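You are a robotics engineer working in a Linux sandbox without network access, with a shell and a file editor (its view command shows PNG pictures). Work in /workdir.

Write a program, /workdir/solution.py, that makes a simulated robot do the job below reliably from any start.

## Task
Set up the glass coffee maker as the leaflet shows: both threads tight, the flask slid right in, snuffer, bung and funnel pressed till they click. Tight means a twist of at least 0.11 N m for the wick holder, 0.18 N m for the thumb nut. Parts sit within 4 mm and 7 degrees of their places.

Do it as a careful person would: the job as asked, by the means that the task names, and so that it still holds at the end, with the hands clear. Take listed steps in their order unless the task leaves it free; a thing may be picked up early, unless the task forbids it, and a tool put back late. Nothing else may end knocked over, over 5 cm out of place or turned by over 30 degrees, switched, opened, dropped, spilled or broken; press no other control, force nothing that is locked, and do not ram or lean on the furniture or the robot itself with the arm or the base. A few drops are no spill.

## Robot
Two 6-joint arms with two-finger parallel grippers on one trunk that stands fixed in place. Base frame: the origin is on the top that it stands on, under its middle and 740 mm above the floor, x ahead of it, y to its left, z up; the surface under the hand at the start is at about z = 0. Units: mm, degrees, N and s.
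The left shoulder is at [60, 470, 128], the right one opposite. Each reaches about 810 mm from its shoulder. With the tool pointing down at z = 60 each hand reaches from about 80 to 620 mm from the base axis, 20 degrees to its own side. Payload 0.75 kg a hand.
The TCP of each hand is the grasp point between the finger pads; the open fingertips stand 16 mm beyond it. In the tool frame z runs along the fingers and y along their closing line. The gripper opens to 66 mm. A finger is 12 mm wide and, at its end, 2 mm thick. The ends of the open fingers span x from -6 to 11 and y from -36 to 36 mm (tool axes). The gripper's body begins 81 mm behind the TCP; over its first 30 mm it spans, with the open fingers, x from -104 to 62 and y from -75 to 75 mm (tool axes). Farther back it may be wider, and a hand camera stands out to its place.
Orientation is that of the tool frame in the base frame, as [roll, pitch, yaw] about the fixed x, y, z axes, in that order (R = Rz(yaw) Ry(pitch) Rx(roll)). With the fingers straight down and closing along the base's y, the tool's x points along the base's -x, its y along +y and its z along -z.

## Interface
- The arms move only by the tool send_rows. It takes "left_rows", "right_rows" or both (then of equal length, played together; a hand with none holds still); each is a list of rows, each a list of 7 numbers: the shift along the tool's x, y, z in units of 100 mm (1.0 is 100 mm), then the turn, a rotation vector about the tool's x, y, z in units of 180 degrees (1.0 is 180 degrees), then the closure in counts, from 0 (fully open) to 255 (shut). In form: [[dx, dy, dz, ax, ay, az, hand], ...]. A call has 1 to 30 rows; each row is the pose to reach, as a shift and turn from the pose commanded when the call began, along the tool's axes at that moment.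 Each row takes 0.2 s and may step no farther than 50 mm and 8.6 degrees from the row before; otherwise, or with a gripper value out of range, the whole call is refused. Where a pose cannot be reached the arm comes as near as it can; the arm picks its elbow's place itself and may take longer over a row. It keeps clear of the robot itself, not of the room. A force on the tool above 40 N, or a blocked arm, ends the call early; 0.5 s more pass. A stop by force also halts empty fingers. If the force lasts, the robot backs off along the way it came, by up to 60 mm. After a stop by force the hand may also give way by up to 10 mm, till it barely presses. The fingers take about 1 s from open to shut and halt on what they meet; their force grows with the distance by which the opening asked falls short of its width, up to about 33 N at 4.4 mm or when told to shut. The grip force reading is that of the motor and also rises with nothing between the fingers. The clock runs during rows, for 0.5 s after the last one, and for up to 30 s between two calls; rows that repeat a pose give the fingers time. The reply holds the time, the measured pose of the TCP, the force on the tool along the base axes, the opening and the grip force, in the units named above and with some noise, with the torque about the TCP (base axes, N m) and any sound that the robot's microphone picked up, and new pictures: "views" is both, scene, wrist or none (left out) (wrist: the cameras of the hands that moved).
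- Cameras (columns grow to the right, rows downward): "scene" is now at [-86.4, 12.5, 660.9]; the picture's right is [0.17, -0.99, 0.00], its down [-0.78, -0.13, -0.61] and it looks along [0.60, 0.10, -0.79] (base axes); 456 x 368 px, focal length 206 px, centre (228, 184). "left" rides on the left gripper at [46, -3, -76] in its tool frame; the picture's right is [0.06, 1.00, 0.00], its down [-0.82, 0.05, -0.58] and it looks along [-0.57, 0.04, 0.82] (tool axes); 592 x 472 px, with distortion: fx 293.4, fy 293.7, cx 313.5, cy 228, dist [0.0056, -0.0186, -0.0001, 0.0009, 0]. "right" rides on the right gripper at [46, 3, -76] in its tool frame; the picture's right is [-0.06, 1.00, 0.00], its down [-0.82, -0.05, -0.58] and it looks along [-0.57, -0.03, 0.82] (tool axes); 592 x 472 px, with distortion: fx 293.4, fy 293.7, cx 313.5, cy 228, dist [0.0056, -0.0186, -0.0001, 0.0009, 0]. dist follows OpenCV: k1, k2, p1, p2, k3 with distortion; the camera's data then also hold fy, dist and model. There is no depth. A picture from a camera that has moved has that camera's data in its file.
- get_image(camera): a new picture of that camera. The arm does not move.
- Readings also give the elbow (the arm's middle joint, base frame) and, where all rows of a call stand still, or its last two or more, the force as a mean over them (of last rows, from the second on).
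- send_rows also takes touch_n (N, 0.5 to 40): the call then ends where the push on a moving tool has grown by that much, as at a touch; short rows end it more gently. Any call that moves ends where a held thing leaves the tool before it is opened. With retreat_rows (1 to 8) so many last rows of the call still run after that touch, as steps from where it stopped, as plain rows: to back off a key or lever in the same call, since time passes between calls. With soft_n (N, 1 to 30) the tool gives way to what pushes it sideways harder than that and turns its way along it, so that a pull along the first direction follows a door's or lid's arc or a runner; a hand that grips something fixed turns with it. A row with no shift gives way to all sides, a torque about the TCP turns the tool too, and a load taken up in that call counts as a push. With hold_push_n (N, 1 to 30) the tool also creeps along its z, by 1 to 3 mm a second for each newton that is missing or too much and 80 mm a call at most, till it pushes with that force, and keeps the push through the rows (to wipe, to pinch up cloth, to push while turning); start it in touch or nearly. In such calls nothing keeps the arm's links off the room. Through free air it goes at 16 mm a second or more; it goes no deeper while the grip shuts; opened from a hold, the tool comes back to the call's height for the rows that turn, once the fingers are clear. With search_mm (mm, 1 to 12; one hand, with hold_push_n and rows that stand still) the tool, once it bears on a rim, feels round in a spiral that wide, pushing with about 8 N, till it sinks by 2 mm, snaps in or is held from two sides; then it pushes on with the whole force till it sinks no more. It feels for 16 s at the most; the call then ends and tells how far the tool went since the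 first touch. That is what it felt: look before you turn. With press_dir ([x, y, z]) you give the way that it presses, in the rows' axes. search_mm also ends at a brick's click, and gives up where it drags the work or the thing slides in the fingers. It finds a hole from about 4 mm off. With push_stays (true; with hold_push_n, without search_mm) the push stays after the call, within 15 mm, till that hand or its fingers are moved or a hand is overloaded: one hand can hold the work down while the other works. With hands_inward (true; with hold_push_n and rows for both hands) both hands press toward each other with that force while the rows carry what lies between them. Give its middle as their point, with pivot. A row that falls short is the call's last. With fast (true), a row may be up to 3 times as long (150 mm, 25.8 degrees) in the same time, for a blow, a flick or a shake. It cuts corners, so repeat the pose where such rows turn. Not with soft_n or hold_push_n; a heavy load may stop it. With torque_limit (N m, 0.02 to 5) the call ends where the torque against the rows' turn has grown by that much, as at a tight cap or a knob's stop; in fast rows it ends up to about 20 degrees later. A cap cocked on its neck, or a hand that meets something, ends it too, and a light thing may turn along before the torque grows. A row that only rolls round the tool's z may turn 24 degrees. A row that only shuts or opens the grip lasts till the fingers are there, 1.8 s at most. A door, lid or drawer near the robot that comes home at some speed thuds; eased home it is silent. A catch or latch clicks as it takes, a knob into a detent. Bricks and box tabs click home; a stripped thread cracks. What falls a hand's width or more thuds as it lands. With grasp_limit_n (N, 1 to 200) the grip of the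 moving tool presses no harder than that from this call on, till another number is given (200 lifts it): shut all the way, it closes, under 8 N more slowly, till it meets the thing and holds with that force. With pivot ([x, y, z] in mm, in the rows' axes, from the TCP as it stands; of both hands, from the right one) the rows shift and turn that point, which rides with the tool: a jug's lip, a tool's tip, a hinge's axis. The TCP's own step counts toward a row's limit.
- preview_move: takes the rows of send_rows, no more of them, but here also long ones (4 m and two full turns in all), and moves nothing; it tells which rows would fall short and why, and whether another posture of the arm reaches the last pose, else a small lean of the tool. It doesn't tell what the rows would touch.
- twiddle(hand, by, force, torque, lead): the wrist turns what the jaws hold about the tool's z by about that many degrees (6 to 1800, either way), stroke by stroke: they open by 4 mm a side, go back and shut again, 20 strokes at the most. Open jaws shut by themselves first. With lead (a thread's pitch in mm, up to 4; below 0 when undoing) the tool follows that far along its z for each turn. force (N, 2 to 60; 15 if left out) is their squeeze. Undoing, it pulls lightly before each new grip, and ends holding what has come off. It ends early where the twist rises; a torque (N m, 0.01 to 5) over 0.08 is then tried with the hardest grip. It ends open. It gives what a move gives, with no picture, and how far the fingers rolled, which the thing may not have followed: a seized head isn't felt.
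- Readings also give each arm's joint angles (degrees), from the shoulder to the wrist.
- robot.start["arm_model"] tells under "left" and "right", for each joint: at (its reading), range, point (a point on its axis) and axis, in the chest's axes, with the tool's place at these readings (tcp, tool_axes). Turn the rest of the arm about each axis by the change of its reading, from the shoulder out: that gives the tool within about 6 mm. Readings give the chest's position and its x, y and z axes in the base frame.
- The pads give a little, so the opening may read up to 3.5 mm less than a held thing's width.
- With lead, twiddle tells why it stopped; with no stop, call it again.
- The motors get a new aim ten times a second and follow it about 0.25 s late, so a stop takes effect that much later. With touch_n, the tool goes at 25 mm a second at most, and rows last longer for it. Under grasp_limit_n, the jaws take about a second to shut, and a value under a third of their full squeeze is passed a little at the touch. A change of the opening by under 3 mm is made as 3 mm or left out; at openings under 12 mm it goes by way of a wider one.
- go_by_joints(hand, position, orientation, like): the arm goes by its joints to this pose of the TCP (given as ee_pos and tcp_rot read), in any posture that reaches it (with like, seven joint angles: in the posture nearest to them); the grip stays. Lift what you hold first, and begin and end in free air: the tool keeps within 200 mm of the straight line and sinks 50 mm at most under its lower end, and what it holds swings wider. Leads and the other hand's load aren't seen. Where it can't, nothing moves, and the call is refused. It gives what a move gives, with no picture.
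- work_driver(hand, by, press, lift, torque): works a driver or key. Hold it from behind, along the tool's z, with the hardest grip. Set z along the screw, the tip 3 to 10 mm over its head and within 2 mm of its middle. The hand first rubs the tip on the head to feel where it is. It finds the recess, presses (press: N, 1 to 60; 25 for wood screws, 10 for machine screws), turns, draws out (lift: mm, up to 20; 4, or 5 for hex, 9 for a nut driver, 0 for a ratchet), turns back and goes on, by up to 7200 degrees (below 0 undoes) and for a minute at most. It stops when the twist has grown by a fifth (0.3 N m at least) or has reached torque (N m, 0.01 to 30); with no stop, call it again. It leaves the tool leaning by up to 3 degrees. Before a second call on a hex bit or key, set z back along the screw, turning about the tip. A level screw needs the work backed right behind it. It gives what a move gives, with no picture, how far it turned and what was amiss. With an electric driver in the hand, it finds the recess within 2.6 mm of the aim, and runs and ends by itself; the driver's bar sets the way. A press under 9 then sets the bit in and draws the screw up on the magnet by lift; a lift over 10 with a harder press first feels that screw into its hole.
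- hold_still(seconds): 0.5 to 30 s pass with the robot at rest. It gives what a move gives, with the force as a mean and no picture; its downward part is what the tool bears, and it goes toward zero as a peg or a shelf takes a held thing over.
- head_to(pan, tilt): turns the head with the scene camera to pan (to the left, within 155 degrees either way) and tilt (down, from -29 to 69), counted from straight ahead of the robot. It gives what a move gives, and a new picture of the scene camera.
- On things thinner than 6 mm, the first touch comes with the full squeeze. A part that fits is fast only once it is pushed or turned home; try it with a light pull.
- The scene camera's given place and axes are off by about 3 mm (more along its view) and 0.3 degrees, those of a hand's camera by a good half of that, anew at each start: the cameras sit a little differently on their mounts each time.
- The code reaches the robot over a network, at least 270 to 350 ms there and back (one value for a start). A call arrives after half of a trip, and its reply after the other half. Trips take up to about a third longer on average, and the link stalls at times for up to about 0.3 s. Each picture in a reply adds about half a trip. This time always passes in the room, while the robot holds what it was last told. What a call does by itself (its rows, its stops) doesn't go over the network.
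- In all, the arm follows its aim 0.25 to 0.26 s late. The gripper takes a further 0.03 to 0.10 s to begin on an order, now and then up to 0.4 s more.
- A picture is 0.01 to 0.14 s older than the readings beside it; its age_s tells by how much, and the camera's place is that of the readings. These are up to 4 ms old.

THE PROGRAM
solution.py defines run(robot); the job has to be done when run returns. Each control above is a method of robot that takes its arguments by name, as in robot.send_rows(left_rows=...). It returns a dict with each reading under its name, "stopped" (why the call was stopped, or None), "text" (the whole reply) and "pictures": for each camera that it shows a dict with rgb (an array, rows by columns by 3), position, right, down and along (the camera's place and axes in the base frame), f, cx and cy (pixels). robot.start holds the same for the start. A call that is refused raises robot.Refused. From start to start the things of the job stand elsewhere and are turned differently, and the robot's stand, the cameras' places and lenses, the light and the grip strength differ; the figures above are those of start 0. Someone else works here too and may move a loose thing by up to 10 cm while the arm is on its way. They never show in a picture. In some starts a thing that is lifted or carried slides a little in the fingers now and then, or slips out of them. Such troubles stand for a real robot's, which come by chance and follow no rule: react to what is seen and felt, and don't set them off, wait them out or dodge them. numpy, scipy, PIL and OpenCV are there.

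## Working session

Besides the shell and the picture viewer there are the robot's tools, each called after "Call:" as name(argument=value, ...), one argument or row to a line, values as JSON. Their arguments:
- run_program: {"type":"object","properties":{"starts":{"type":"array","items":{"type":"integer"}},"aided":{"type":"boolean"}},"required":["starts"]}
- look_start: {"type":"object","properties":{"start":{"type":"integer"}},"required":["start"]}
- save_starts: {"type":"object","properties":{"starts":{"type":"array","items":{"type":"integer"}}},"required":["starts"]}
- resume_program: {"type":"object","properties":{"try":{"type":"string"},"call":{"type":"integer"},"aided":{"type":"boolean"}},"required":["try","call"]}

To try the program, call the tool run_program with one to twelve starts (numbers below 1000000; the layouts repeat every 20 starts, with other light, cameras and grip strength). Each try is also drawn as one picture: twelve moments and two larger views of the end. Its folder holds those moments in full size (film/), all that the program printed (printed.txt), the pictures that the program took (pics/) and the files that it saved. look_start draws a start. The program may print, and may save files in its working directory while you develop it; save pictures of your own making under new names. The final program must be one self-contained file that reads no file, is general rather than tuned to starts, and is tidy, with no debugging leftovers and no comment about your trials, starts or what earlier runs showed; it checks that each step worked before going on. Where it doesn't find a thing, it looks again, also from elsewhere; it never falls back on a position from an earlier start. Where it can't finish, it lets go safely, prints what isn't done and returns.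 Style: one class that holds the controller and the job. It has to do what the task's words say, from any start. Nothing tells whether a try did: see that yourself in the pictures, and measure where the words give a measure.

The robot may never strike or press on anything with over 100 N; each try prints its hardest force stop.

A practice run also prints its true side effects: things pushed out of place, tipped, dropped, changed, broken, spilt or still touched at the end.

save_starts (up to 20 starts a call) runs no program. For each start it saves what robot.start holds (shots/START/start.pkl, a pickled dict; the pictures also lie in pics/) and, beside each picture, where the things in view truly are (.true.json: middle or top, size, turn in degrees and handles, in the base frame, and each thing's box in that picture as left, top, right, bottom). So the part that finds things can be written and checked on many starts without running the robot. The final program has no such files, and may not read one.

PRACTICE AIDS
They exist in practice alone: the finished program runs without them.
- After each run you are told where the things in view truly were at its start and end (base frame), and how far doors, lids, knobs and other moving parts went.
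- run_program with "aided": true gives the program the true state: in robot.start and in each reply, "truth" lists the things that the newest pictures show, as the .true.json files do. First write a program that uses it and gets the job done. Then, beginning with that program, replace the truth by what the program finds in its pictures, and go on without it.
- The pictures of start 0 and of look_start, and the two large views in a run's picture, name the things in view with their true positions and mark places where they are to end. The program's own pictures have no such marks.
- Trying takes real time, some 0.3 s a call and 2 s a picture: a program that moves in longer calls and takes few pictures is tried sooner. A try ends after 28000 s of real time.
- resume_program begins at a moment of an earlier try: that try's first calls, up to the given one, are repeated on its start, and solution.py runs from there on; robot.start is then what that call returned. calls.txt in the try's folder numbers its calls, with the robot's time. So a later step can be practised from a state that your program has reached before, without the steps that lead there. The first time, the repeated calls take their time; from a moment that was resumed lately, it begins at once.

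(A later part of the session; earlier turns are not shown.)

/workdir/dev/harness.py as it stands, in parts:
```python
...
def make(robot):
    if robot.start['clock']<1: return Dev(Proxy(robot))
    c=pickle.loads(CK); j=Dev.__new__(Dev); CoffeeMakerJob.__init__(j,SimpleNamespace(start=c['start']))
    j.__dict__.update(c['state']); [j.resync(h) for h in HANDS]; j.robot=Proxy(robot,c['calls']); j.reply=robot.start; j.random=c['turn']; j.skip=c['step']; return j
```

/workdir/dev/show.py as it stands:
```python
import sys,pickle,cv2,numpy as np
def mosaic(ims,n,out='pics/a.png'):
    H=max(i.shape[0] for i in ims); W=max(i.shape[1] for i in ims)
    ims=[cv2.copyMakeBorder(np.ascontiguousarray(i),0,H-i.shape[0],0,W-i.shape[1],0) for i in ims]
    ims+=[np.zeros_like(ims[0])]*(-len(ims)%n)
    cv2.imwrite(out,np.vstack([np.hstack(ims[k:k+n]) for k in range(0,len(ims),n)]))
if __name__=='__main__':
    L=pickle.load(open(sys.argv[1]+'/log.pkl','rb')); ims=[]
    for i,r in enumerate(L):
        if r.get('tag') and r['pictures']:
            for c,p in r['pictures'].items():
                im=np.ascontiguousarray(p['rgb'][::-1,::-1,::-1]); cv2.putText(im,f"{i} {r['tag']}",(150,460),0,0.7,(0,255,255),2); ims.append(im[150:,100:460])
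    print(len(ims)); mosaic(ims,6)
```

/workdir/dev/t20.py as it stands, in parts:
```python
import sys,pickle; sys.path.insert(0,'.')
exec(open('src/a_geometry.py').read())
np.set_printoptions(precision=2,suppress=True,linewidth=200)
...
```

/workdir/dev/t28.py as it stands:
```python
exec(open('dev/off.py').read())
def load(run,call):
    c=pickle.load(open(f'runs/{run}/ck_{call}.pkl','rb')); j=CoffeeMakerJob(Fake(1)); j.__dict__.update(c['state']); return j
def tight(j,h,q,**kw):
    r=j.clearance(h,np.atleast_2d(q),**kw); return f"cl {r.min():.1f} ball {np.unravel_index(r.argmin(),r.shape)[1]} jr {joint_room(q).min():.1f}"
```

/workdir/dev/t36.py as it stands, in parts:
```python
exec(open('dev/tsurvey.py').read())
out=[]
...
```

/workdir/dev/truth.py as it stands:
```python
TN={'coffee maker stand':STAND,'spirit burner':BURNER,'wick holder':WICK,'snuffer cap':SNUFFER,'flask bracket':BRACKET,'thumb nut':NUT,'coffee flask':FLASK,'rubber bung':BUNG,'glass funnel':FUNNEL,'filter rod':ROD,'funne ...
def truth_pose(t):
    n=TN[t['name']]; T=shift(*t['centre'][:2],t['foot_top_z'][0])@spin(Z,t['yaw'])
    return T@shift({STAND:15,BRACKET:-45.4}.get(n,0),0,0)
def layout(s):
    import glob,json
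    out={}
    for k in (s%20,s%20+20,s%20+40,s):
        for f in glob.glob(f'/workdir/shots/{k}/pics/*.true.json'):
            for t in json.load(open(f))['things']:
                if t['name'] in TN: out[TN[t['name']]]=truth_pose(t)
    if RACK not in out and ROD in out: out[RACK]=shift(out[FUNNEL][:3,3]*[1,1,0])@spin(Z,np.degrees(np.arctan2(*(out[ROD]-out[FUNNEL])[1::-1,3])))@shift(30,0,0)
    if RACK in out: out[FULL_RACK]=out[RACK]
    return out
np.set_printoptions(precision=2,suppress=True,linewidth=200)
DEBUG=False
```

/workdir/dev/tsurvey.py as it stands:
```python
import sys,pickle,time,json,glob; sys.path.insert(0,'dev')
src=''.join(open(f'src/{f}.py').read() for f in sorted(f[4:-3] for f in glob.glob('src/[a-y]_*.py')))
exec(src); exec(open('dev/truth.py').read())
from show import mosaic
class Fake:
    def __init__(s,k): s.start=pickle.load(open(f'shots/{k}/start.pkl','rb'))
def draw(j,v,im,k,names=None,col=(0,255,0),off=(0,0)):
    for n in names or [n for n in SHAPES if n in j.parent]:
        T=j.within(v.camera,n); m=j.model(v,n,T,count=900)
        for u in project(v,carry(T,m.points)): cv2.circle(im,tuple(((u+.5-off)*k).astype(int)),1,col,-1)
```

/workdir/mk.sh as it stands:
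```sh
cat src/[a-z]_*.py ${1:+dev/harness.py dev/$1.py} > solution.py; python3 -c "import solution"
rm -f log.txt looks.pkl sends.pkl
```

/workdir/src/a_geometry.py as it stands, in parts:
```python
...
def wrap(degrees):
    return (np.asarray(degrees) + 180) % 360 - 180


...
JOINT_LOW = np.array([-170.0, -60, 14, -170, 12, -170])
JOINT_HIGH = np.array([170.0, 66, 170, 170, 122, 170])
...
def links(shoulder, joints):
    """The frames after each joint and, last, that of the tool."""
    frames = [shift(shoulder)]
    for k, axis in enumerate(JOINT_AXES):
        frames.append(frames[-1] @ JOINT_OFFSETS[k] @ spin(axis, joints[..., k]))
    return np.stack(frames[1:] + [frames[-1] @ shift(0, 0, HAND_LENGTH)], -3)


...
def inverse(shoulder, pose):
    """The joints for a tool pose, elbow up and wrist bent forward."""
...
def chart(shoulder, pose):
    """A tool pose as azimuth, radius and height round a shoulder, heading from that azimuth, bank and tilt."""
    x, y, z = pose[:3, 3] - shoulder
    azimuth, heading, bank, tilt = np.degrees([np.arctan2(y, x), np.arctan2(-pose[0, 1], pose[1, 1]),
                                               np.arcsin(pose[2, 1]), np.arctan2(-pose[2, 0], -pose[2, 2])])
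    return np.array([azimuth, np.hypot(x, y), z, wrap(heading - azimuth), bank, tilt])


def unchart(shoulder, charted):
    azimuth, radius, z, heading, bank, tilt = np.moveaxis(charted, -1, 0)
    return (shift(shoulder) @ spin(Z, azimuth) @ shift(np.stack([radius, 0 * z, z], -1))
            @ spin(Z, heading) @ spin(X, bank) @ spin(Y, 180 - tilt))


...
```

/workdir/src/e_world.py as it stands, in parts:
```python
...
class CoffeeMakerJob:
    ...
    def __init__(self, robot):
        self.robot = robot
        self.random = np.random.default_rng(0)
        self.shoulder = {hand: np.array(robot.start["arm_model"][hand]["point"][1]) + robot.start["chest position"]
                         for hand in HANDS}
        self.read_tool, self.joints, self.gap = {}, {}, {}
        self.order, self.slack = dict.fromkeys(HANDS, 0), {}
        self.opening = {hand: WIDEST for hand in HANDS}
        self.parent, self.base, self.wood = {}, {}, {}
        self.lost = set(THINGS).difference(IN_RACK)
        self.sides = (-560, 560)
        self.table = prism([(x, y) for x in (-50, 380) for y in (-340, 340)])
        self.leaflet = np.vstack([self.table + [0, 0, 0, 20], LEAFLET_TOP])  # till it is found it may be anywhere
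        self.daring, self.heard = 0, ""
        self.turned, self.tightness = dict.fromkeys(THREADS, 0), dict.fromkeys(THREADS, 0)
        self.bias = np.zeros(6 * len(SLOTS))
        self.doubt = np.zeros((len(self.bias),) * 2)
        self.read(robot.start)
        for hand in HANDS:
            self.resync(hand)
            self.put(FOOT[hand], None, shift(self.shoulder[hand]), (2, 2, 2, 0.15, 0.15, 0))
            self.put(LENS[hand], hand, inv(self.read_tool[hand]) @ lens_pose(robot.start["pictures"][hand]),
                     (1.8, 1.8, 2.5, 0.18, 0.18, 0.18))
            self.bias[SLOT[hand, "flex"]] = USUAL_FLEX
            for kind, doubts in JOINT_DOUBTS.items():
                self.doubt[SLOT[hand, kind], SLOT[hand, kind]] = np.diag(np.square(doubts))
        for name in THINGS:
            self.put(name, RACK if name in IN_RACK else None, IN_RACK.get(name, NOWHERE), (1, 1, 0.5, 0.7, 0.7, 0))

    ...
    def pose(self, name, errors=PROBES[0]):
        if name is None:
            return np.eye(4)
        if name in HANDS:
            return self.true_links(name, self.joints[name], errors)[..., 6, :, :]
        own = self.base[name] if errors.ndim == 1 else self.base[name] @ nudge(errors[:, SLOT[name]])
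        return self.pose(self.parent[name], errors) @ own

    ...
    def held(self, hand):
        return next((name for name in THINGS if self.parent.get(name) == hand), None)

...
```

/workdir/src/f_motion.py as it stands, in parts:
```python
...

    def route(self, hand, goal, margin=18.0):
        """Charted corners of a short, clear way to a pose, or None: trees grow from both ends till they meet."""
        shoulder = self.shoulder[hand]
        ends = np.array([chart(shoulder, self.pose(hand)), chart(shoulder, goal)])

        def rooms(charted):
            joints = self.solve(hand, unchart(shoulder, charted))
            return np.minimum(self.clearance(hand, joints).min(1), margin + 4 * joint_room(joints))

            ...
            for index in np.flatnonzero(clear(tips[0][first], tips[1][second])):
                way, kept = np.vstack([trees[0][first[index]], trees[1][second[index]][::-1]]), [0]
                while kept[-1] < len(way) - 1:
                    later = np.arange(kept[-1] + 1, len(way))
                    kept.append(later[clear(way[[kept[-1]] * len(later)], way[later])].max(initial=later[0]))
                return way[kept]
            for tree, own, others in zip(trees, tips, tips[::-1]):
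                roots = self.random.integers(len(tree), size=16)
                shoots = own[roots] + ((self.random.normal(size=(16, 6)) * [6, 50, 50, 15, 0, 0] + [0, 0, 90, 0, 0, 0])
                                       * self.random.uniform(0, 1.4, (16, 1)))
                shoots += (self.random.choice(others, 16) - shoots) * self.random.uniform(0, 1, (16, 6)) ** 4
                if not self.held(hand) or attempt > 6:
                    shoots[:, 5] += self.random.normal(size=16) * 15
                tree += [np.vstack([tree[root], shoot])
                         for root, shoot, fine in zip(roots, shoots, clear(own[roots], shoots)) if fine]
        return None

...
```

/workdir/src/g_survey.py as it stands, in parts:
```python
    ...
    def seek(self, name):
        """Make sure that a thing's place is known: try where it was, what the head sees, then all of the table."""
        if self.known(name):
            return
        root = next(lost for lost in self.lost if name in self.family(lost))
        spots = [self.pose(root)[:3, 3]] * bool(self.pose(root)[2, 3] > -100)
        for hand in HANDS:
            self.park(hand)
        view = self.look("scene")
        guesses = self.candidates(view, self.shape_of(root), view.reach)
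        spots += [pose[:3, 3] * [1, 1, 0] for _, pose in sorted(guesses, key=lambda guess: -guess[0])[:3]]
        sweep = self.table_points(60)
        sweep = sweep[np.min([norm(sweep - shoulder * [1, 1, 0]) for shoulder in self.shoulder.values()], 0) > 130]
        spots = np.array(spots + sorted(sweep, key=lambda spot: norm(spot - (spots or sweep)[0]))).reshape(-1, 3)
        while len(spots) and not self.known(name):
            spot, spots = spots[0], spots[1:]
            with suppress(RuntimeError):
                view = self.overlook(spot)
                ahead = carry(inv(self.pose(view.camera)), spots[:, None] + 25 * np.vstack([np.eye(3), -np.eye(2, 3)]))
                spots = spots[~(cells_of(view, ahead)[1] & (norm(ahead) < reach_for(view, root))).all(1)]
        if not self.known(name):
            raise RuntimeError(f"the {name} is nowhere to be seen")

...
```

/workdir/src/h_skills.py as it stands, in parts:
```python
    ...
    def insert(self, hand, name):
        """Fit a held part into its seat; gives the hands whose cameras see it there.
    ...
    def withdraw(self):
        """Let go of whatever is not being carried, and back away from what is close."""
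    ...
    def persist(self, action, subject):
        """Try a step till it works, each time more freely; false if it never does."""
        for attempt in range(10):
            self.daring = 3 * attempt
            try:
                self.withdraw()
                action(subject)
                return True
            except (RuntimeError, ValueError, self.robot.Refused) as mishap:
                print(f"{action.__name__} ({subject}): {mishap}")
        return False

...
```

```bash
cd /workdir && python3 - <<'P'
import sys; sys.path.insert(0,'dev'); from ed import sub
sub('a_geometry','''    x, y, z = pose[:3, 3] - shoulder
    azimuth, heading, bank, tilt = np.degrees([np.arctan2(y, x), np.arctan2(-pose[0, 1], pose[1, 1]),
                                               np.arcsin(pose[2, 1]), np.arctan2(-pose[2, 0], -pose[2, 2])])
    return np.array([azimuth, np.hypot(x, y), z, wrap(heading - azimuth), bank, tilt])
''','''    x, y, z = np.moveaxis(pose[..., :3, 3] - shoulder, -1, 0)
    azimuth, heading, bank, tilt = np.degrees([
        np.arctan2(y, x), np.arctan2(-pose[..., 0, 1], pose[..., 1, 1]),
        np.arcsin(pose[..., 2, 1]), np.arctan2(-pose[..., 2, 0], -pose[..., 2, 2])])
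    return np.stack([azimuth, np.hypot(x, y), z, wrap(heading - azimuth), bank, tilt], -1)
''')
sub('f_motion','''                shoots = own[roots] + ((self.random.normal(size=(16, 6)) * [6, 50, 50, 15, 0, 0] + [0, 0, 90, 0, 0, 0])
                                       * self.random.uniform(0, 1.4, (16, 1)))
                shoots += (self.random.choice(others, 16) - shoots) * self.random.uniform(0, 1, (16, 6)) ** 4
                if not self.held(hand) or attempt > 6:
                    shoots[:, 5] += self.random.normal(size=16) * 15
''','''                shoots = self.sprout(hand, own[roots], self.random.choice(others, 16), attempt > 6)
''')
sub('f_motion','''    def route(self''','''    def sprout(self, hand, roots, goals, freely):
        """Charted poses a random step up from some roots and toward some goals; a load is kept level if it can be."""
        shoulder, empty = self.shoulder[hand], not self.held(hand)
        steps = self.random.normal(size=roots.shape) * [6, 50, 50, 15, 0, 15 * (empty or freely)]
        steps[:, 2] += np.clip(270 - roots[:, 2], -30, 90)
        shoots = roots + steps * self.random.uniform(0, 1.4, (len(roots), 1))
        shares = self.random.uniform(0, 1, roots.shape)
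        if empty and self.random.random() < 0.5:
            joints, ends = inverse(shoulder, unchart(shoulder, np.array([shoots, goals])))
            joints = np.clip(joints + (ends - joints) * shares ** 3 / 2, JOINT_LOW + 6, JOINT_HIGH - 6)
            return chart(shoulder, links(shoulder, joints)[:, 6])
        return shoots + (goals - shoots) * shares ** 4

    def route(self''')
sub('h_skills','''            try:
                self.withdraw()
                action(subject)''','''            try:
                with suppress(RuntimeError):
                    self.withdraw()
                action(subject)''')
P
python3 dev/t38.py
```

```text
050_start4 left [-26. 582. -86. -97.  -0. -14.] [-65. 654. 131.  16.  -0.  48.]
050_start4 left [-62. 451.  24.  -9.  -0. -11.] [-109.  450.  -63.   67.    0.   49.]
050_start10 left [-120.  492.  -62.   89.   -0.   36.] [-12. 306. -61. -67.   0.  30.]
050_start10 left [-16. 417. -61. -59.   0. -28.] [ 138.  224.  -64. -132.    0.   59.]
050_start10 left [-41. 482. 152.  21.  -0.  17.] [-115.  533.  -63.   47.   -0.   51.]
050_start10 right [ 62. 462. 152. 157.   0.  -5.] [ 117.  434.  -62. -154.   -0.  -37.]
050_start13 left [159. 258. -60.   1.   0. -13.] [-63. 426. 144. -28.  -0.  53.]
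050_start13 right [-169.  325.  -63.   66.   -0.   52.] [ 10. 330. 280.   0.   0.  20.]
050_start13 right [175. 395. -64.  27.  -0.  64.] [ 32. 358. -61. -15.   0. -25.]
9 140 61 462.0
[True, True, True, True, True]
```

```bash
cd /workdir && python3 - <<'P'
import sys; sys.path.insert(0,'dev'); from ed import sub
sub('h_skills','''                with suppress(RuntimeError):
                    self.withdraw()
                action(subject)
                return True
            except (RuntimeError, ValueError, self.robot.Refused) as mishap:
                print(f"{action.__name__} ({subject}): {mishap}")
''','''                action(subject)
                return True
            except self.mishaps as mishap:
                print(f"{action.__name__} ({subject}): {mishap}")
            finally:
                with suppress(*self.mishaps):
                    self.withdraw()
''')
sub('e_world','''        self.robot = robot
''','''        self.robot, self.mishaps = robot, (RuntimeError, ValueError, robot.Refused)
''')
sub('dev/harness.py','SimpleNamespace(start=c[\'start\'])','SimpleNamespace(start=c[\'start\'],Refused=robot.Refused)')
sub('dev/tsurvey.py','class Fake:\n','class Fake:\n    Refused=KeyError\n')
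P
W=190 ./lg 050_start3 675 712 "stand|burner|flask|lid|bung|thumb|snuffer|wick|bracket"
```

```text
675 LOOK 126 left <module>/push_in
 misfit flask [ 1.39 -1.69 -0.19] lean 0.5 doubt 0.90
=== install funnel call 675 t1476 wall 1353 cpu 181
676 t1484 pick/go_over/park l n28 p[384.1 413.6 410.4] F[ 0.6 -0.6 1.9] T[ 0.04 -0.07 0. ] g65.9
 went left chart[-10. 330. 280. 0. 0. 20.] cost 0 cpu 0.0
677 t1485 install/pick/go_over/grip r n1 p[ 386.6 -410.4 407.2] F[2.8 0.3 3.6] T[0.01 0.08 0.07] g25.9
678 t1492 install/pick/go_over r n30 p[ 62.3 124.6 289. ] F[-0.3 -6.4 -3.2] T[ 0. 0.03 -0.05] g25.9
679 t1493 install/pick/go_over r n1 p[ 62.1 124.6 289.2] F[-0.5 0.3 -0.7] T[0.04 0. 0. ] g25.9
 went right chart[ 89. 592. 166. 4. 0. 50.] cost 24 cpu 0.1
680 LOOK 127 right install/pick/confirm
 funnel ok n300 fit0.55 ev16 chi2 d313 mv[-1.9 0.4 -0.2 0.1 0.6 -0. ] err[ 0.8 -0.6 -1.1] tilt 0.3/0
681 t1497 install/pick/glide r n10 p[ 60. 142.9 249.6] F[ 0.2 -2. -1.8] T[ 0.04 0. -0.02] g25.9
682 LOOK 128 right install/pick/confirm
 funnel ok n339 fit0.54 ev16 chi3 d271 mv[-1.4 -0.6 -0.3 -0.3 0.3 -0. ] err[ 0.8 -0.6 -1.1] tilt 0.3/0
 filter rod ok n56 fit0.61 ev9 chi2 d305 mv[-0.7 0.3 0.7 -0.1 0.5 -0.1] err[ 2.1 -0.6 -1.8] tilt 0.6/0
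683 t1500 install/pick/feed/inch r n2 p[ 60.4 143.9 246.1] F[-0.9 -6.6 -2.2] T[0.07 0. 0. ] g25.9
684 t1501 install/pick/feed/inch r n2 p[ 60.6 145.3 244. ] F[-0.6 -2.4 0.4] T[-0.07 -0.02 0.01] g25.9
685 t1502 install/pick/feed/inch r n2 p[ 60.7 146.5 241.3] F[ 0.2 -2.4 0.3] T[-0.08 -0.01 -0.02] g25.9
686 t1504 install/pick/feed/inch r n2 p[ 59.6 148.3 237. ] F[-0.2 -0.3 1.7] T[ 0.05 0.02 -0.03] g25.9
687 t1505 install/pick/feed/inch r n2 p[ 60. 149.1 233.6] F[-0.3 2.1 1.8] T[-0.11 -0.01 -0.01] g25.9
688 t1506 install/pick/feed/inch r n2 p[ 60.1 149.7 231.1] F[ 0.6 -0.1 1.4] T[-0.01 0.03 0.01] g25.9
689 t1508 pick/shut_on/settle/inch r n2 p[ 60.2 150.6 231.3] F[0. 4.3 2.3] T[-0.09 0.01 -0.02] g25.9
690 t1509 install/pick/shut_on/grip r n1 p[ 60.1 150.7 231.3] F[-0.1 4.7 2.5] T[-0.17 0.03 -0.02] g5.4
691 t1511 install/pick/glide r n20 p[ 60.3 151.7 263.2] F[0.7 0.9 0.4] T[-0.06 -0.03 0.03] g0.0 
 ~ stopped in row 5 (right hand): the held thing left the tool; the commanded pose is now the measured one
!!! the funnel slipped out of the fingers ['step', 'install', 'pick', 'glide', 'drive', 'send', 'send', 'mind_load']
=== install funnel call 691 t1511 wall 1371 cpu 182
692 t1518 pick/seek/park r n30 p[ 385.2 -409.5 410.8] F[-1. 0.4 -2.7] T[ 0.01 -0.04 -0.03] g0.0
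693 t1519 pick/seek/park r n2 p[ 385.1 -409.9 411.3] F[ 0.1 -0.2 -0.6] T[-0.01 -0.02 0.01] g0.0
 went right chart[ 10. 330. 280. 0. 0. 20.] cost 0 cpu 0.0
694 LOOK 129 scene install/pick/seek
 funnel ok n285 fit0.51 ev4 chi5 d688 mv[ 1.5 -2.5 8.1 -1.4 -0.7 0. ] err[ 2.1 0.6 -18.2] tilt 0.3/0
 funnel holderok n233 fit0.62 ev25 chi3 d695 mv[-1.3 0.5 3.1 -1. 0.3 -0.4] err[ 1.5 -1.3 -0.5] tilt 0.5/0 yaw -0.3
 filter rod ok n78 fit0.66 ev23 chi1 d681 mv[-3.6 5.1 11. 0.5 0.3 -0. ] err[ 0.7 -1.3 -1.8] tilt 0.6/0
695 t1524 install/pick/go_over/grip r n1 p[ 385.1 -409.5 411.2] F[-0.2 0. 0.3] T[ 0.02 -0.01 -0.01] g25.9
696 t1531 install/pick/go_over r n30 p[ 57.5 131.2 273. ] F[ 0.3 -6.5 -1.2] T[-0.11 0.02 0.02] g25.9
697 t1532 install/pick/go_over r n1 p[ 56.6 131.7 273. ] F[-0.8 1.8 0.7] T[-0.08 0.02 -0.06] g25.9
 went right chart[ 90. 598. 149. -5. 0. 50.] cost 23 cpu 0.0
698 LOOK 130 right install/pick/confirm
 funnel ok n287 fit0.33 ev4 chi3 d314 mv[ 2.4 0.7 0.6 -0.1 -0.7 0.1] err[ 2.1 0.6 -18.2] tilt 0.3/0
 filter rod ok n32 fit0.81 ev10 chi3 d333 mv[ 0.8 -0.8 -1.1 -0.5 -0.5 0. ] err[ 1.7 -0.8 -1.9] tilt 0.5/0
699 t1536 install/pick/glide r n10 p[ 60.4 148.5 232.3] F[ 1. -1.2 -0.2] T[-0.1 -0.03 -0.01] g25.9
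700 LOOK 131 right install/pick/confirm
 funnel NO n339 fit0.27 ev-2 chi1 d270 mv[ 0.7 0.8 0. 0.2 -0.2 0. ] err[ 2.1 0.6 -18.2] tilt 0.3/0
 filter rod ok n77 fit0.73 ev7 chi1 d288 mv[-0.3 -0.3 -0.6 -0.4 -0.1 -0. ] err[ 1.7 -0.9 -1.9] tilt 0.5/0
!!! the funnel is not where it was ['step', 'install', 'pick', 'confirm']
=== install funnel call 700 t1536 wall 1389 cpu 187
701 t1545 pick/seek/park r n30 p[ 451.3 -396.8 408.3] F[-6.5 0. -6.8] T[-0.01 -0.06 0.06] g25.9
702 t1547 pick/seek/park r n3 p[ 451.2 -396.1 409. ] F[-1.2 0.2 -2.1] T[-0.04 0.03 -0.06] g25.9
 went right chart[ 10. 400. 280. 0. 0. 20.] cost 1 cpu 0.3
703 LOOK 132 scene install/pick/seek
 funnel ok n285 fit0.50 ev4 chi5 d690 mv[ 0.6 -2.5 6.1 -1.3 -0.4 -0. ] err[ 2.1 0.6 -18.2] tilt 0.3/0
 funnel holderok n232 fit0.63 ev26 chi3 d694 mv[-1.3 0.7 3.5 -0.8 0.2 -0.4] err[ 2.2 -1.1 -0.6] tilt 0.4/0 yaw -0.3
 filter rod ok n74 fit0.67 ev22 chi1 d682 mv[-2.9 4.6 10.1 0.4 0.2 0. ] err[ 1.5 -1.1 -1.9] tilt 0.5/0
704 t1558 install/pick/go_over r n30 p[ 71.2 123. 274.4] F[-0.3 -3.8 -0.3] T[-0.1 -0.01 -0.01] g25.9
705 t1559 install/pick/go_over r n1 p[ 70.9 123.2 274.7] F[0.2 1.7 0.9] T[-0.02 0. -0.01] g25.9
 went right chart[ 89. 587. 149. 16. 0. 50.] cost 22 cpu 0.1
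706 LOOK 133 right install/pick/confirm
 funnel ok n274 fit0.36 ev2 chi1 d315 mv[ 0.3 0.9 0.3 0.1 -0.2 0. ] err[ 2.1 0.6 -18.2] tilt 0.3/0
 filter rod ok n33 fit0.64 ev9 chi1 d338 mv[ 0.7 0.2 -0.9 0.5 -0. 0.2] err[ 1.9 -0.8 -2. ] tilt 0.5/0
707 t1563 install/pick/glide r n10 p[ 66.9 135.7 231.9] F[-1. -3.7 -1.6] T[0.01 0. 0.01] g25.9
708 LOOK 134 right install/pick/confirm
 funnel NO n345 fit0.29 ev1 chi6 d269 mv[-2.5 1.3 1.2 0.3 0.5 0. ] err[ 2.1 0.6 -18.2] tilt 0.3/1
 filter rod ok n83 fit0.77 ev24 chi1 d295 mv[-0.4 -1.1 0.3 -0.5 -0.1 -0.1] err[ 1.9 -0.8 -1.9] tilt 0.5/0
!!! the funnel is not where it was ['step', 'install', 'pick', 'confirm']
709 t1566 withdraw/press r n4 p[ 67. 135.9 232.4] F[0.3 2. 0. ] T[-0.06 -0.01 0.04] g25.9
710 t1567 withdraw/grip r n1 p[ 66.9 136.1 232.6] F[0.2 1.4 0.4] T[-0.04 -0.02 0.02] g41.0
711 t1570 withdraw/glide r n8 p[ 69.2 123.8 262.4] F[0. 1.8 1.3] T[ 0.01 0. -0.04] g41.0
=== install funnel call 711 t1570 wall 1412 cpu 192
712 t1576 pick/seek/park r n30 p[ 385.1 -410.2 409.3] F[ 0.5 -0.2 -0.7] T[-0.05 0.08 0.1 ] g41.0
```

```bash
cd /workdir && W=170 ./lg 050_start7 58 104 "stand|flask|lid|bung|thumb|snuffer|bracket|funnel|filter|burner" | grep -v -E "inch|went" | head -90; W=170 ./lg 050_start2 240 250 "stand|flask|lid|bung|thumb|snuffer|funnel|filter|burner|wick"
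```

```text
58 t148 install/park l n3 p[385.1 414.8 404.3] F[-2.5 0.6 -3.8] T[ 0.01 -0.07 0.03] g66.0
59 t149 withdraw/press r n4 p[185.3 76. 71.4] F[-1.2 -2.9 -1.5] T[ 0. 0.02 -0.02] g62.6
60 t151 withdraw/grip r n1 p[185.4 76.1 71.6] F[ 0.5 0.6 -0.7] T[-0.02 -0.02 0.02] g65.6
61 t154 withdraw/glide r n9 p[180.8 72.1 86.3] F[ 1.1 7. -9.6] T[ 0.45 0.06 -0.04] g65.6
=== install wick holder call 61 t154 wall 185 cpu 36
62 t161 pick/go_over/park r n30 p[ 396. -246.8 306.6] F[4.2 2.4 3.5] T[0.02 0.02 0.08] g65.6
63 t166 pick/go_over/park r n19 p[ 378.4 -419. 413.1] F[ 2.7 -1. 2.1] T[ 0.02 -0.02 0.03] g65.6
64 t167 install/pick/go_over/grip l n1 p[385.2 415.3 406.1] F[-0.5 -1. -0.9] T[-0.07 -0.06 0.01] g55.1
65 t174 install/pick/go_over l n30 p[393.2 64.9 123.6] F[-5.7 6.5 -2.4] T[0.04 0.07 0.04] g55.1
66 t176 install/pick/go_over l n9 p[373.8 19.8 89.7] F[ 4.4 -6.1 0.7] T[ 0.03 0.04 -0.04] g55.1
67 LOOK 16 left install/pick/confirm
 wick holder ok n233 fit0.63 ev24 chi1 d171 mv[ 0.2 0.4 0.8 0.2 -0.2 0. ] err[ 1.9 1.2 -0.4] tilt 0.0/0
 lost ['snuffer', 'stand', 'thumb nut'] found ['stand', 'burner']
68 t183 install/pick/glide l n10 p[372.4 17.3 42. ] F[ 5.1 -6.9 -1.1] T[ 0.04 0.04 -0.04] g55.1
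69 LOOK 17 left install/pick/confirm
 wick holder ok n318 fit0.59 ev25 chi0 d128 mv[-0.3 -0.1 -0.5 0. -0.1 -0. ] err[ 1.9 1.4 -0.4] tilt 0.0/0
 lost ['snuffer', 'thumb nut'] found []
77 t195 install/pick/shut_on/grip l n1 p[371.9 18.1 19.8] F[-2. 3. 1.5] T[-0.09 -0.01 -0.07] g29.6
78 t198 install/pick/glide l n10 p[372.2 18. 63.5] F[-1.2 0.4 0.1] T[ 0. 0.04 -0.04] g29.2
79 LOOK 18 left install/pick/check_load
 wick holder ok n270 fit0.62 ev16 chi16 d115 mv[-0.4 0.2 -9.2 0.7 -1. -0.1] err[3.7 1.3 2.2] tilt 1.1/1
 lost ['snuffer', 'thumb nut'] found []
80 t207 install l n30 p[293.5 38.1 82.4] F[ 2.8 -6.8 -0.6] T[-0.01 0.01 -0.04] g29.2
81 t211 install l n19 p[211.8 34.4 94.5] F[ 0.8 -2.1 -0.4] T[0.05 0.02 0. ] g0.0 
 ~ stopped in row 15 (left hand): the held thing left the tool; the commanded pose is now the measured one
!!! the wick holder slipped out of the fingers ['step', 'install', 'go_to_best', 'go_to_best', 'follow', 'drive', 'send', 'send', 'mind_load']
=== install wick holder call 81 t211 wall 232 cpu 43
82 t218 pick/seek/park l n29 p[455.7 396.9 405.9] F[-0.1 -1.1 -0.8] T[0.05 0.02 0.03] g0.0
83 LOOK 19 scene install/pick/seek
 lost ['snuffer', 'thumb nut', 'wick holder'] found []
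84 t224 pick/seek/overlook/grip l n1 p[456. 397.2 406.3] F[1.1 0.1 0.8] T[0.06 0.09 0.06] g66.0
85 t230 seek/overlook/peer l n30 p[240.5 45.2 189.1] F[ 0.5 -1.7 2.3] T[0.07 0.04 0.05] g66.0
86 t232 seek/overlook/peer l n4 p[240.2 45.1 188.7] F[ 1.3 -2.2 0.3] T[ 0.04 0. -0.01] g66.0
87 LOOK 20 left seek/overlook/peer
 lost ['snuffer', 'thumb nut', 'wick holder'] found []
88 t243 seek/overlook/park l n30 p[405.2 270.2 409.9] F[-4. 2.3 -6. ] T[-0.04 -0.03 0. ] g66.0
89 t248 seek/overlook/peer r n20 p[ 334. -276.8 189.9] F[-3.7 -2.5 -2.3] T[ 0.04 -0.05 0. ] g65.6
90 LOOK 21 right seek/overlook/peer
 lost ['snuffer', 'thumb nut', 'wick holder'] found ['thumb nut', 'snuffer']
91 t258 seek/overlook/peer r n26 p[ 328.6 -344.6 196.3] F[-0.6 0.8 0.8] T[-0.03 0.05 -0.03] g65.6
92 LOOK 22 right seek/overlook/peer
 lost ['wick holder'] found []
93 t266 seek/overlook/peer r n30 p[ 290.6 -320.1 195.6] F[3.9 2.2 1.7] T[-0.03 -0.02 0.05] g65.6
94 t269 seek/overlook/peer r n13 p[ 278.8 -314.5 196.1] F[-1.9 -0.5 -1.7] T[-0.02 -0.05 -0.04] g65.6
95 LOOK 23 right seek/overlook/peer
 lost ['wick holder'] found []
96 t276 seek/overlook/park r n19 p[ 449.4 -402.5 408.5] F[-0.9 -0.3 -2.1] T[ 0. -0.07 -0.04] g65.6
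97 t281 seek/overlook/peer l n21 p[152.8 60.1 182.5] F[-1.4 -1.3 0.1] T[ 0.02 -0.06 0.07] g66.0
98 LOOK 24 left seek/overlook/peer
 lost ['wick holder'] found []
99 t289 seek/overlook/peer l n22 p[261. 112.5 180.1] F[-1. 2. -0.6] T[-0.06 -0.04 0. ] g66.0
100 LOOK 25 left seek/overlook/peer
 lost ['wick holder'] found []
101 t299 seek/overlook/peer l n24 p[226.7 72.6 183. ] F[ 0.4 -0.4 0.3] T[ 0.05 0. -0.04] g66.0
102 LOOK 26 left seek/overlook/peer
 wick holder ok n36 fit0.75 ev21 chi0 d260 mv[-0.3 -0.2 -1.1 -0. 0. -0. ] err[ 4.9 -6.8 -2.1] tilt 134.0/178
 lost ['wick holder'] found ['wick holder']
103 t304 install/pick/go_over/grip l n1 p[227. 72. 183.] F[ 0.3 -1.5 0.5] T[0.04 0. 0. ] g55.1
!!! no clear way for the left arm ['step', 'install', 'pick', 'go_over', 'go_to_best', 'go_to_best']
=== install wick holder call 103 t304 wall 313 cpu 65
!!! no clear way for the left arm ['step', 'install', 'pick', 'go_over', 'go_to_best', 'go_to_best']
=== install wick holder call 103 t304 wall 315 cpu 66
!!! no clear way for the left arm ['step', 'install', 'pick', 'go_over', 'go_to_best', 'go_to_best']
=== install wick holder call 103 t304 wall 316 cpu 67
!!! no clear way for the left arm ['step', 'install', 'pick', 'go_over', 'go_to_best', 'go_to_best']
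=== install wick holder call 103 t304 wall 317 cpu 68
!!! no clear way for the left arm ['step', 'install', 'pick', 'go_over', 'go_to_best', 'go_to_best']
=== install wick holder call 103 t304 wall 319 cpu 69
!!! no clear way for the left arm ['step', 'install', 'pick', 'go_over', 'go_to_best', 'go_to_best']
=== install wick holder call 103 t304 wall 320 cpu 70
!!! no clear way for the left arm ['step', 'install', 'pick', 'go_over', 'go_to_best', 'go_to_best']
=== install wick holder call 103 t304 wall 322 cpu 71
!!! no clear way for the left arm ['step', 'install', 'pick', 'go_over', 'go_to_best', 'go_to_best']
=== install wick holder call 103 t304 wall 323 cpu 72
!!! no clear way for the left arm ['step', 'install', 'pick', 'go_over', 'go_to_best', 'go_to_best']
=== retire left call 103 t304 wall 324 cpu 73
104 t317 retire/park l n23 p[382.9 413.2 407.6] F[-1.6 0.2 -1.5] T[-0.02 0. 0.03] g55.1
=== retire right call 104 t317 wall 329 cpu 73
240 t490 install/pick/shut_on/grip r n1 p[ 118.2 -324.6 20.9] F[0.4 1.3 4.4] T[0.02 0.04 0.02] g16.8
241 t493 install/pick/glide r n10 p[ 117.8 -324.4 65.6] F[-0.2 -0.5 0.6] T[-0.03 0.01 -0.02] g16.8
242 LOOK 51 right install/pick/check_load
 bracket ok n185 fit0.58 ev14 chi6 d108 mv[-0.4 1.3 1.9 2.3 1.3 -0.5] err[7. 0.2 1. ] tilt 2.2/0 yaw 0.3
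243 t498 install/set_down r n19 p[ 212.4 -215.9 68.5] F[ 0.6 0.5 -0.4] T[-0.08 0.01 0.03] g0.0 
 ~ stopped in row 8 (right hand): the held thing left the tool; the commanded pose is now the measured one
!!! the bracket slipped out of the fingers ['step', 'install', 'set_down', 'go_to_best', 'go_to_best', 'follow', 'drive', 'send', 'send', 'mind_load']
=== install bracket call 243 t498 wall 466 cpu 71
244 t504 pick/seek/park r n22 p[ 378. -414.5 404.4] F[-1.7 0.1 -1.8] T[-0.01 -0.02 0.01] g0.0
 went right chart[ 10. 330. 280. 0. 0. 20.] cost 0 cpu 0.0
245 LOOK 52 scene install/pick/seek
 bracket NO n86 fit0.36 ev-15 chi0 d748 mv[-0.4 -0.3 -0.3 0.1 0.2 0.2] err[42.9 30. 0.7] tilt 1.0/0 yaw -11.0
 bracket ok n84 fit0.76 ev21 chi0 d751 mv[-0.1 -1.3 -1.3 -0.3 0.1 0.4] err[ 6.6 0.4 -0. ] tilt 0.0/0 yaw 1.0
 lost ['bracket'] found ['bracket']
246 t508 install/pick/go_over/grip r n1 p[ 378.8 -414.5 404.7] F[-0.1 1. -1.1] T[ 0.04 -0.08 -0.02] g47.1
247 t513 install/pick/go_over r n21 p[ 169.3 -269.5 88. ] F[ 0.7 0.8 -1. ] T[0.04 0. 0. ] g47.1
 went right chart[ 62. 236. -38. 3. -0. -10.] cost 34 cpu 0.1
248 LOOK 53 right install/pick/confirm
 bracket ok n400 fit0.67 ev43 chi0 d174 mv[-0.3 -0.4 0.2 0. 0.2 -0.3] err[ 7. 0.1 -0. ] tilt 0.0/0 yaw 0.7
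249 t517 install/pick/glide r n10 p[ 166.7 -273.8 43.2] F[ 0.5 0.5 -0.5] T[-0.04 0.04 0.02] g47.1
250 LOOK 54 right install/pick/confirm
 bracket ok n400 fit0.60 ev43 chi2 d131 mv[-0.4 0.2 0.4 -0.1 0.5 0. ] err[ 7.3 0.3 -0. ] tilt 0.1/0 yaw 0.5
```

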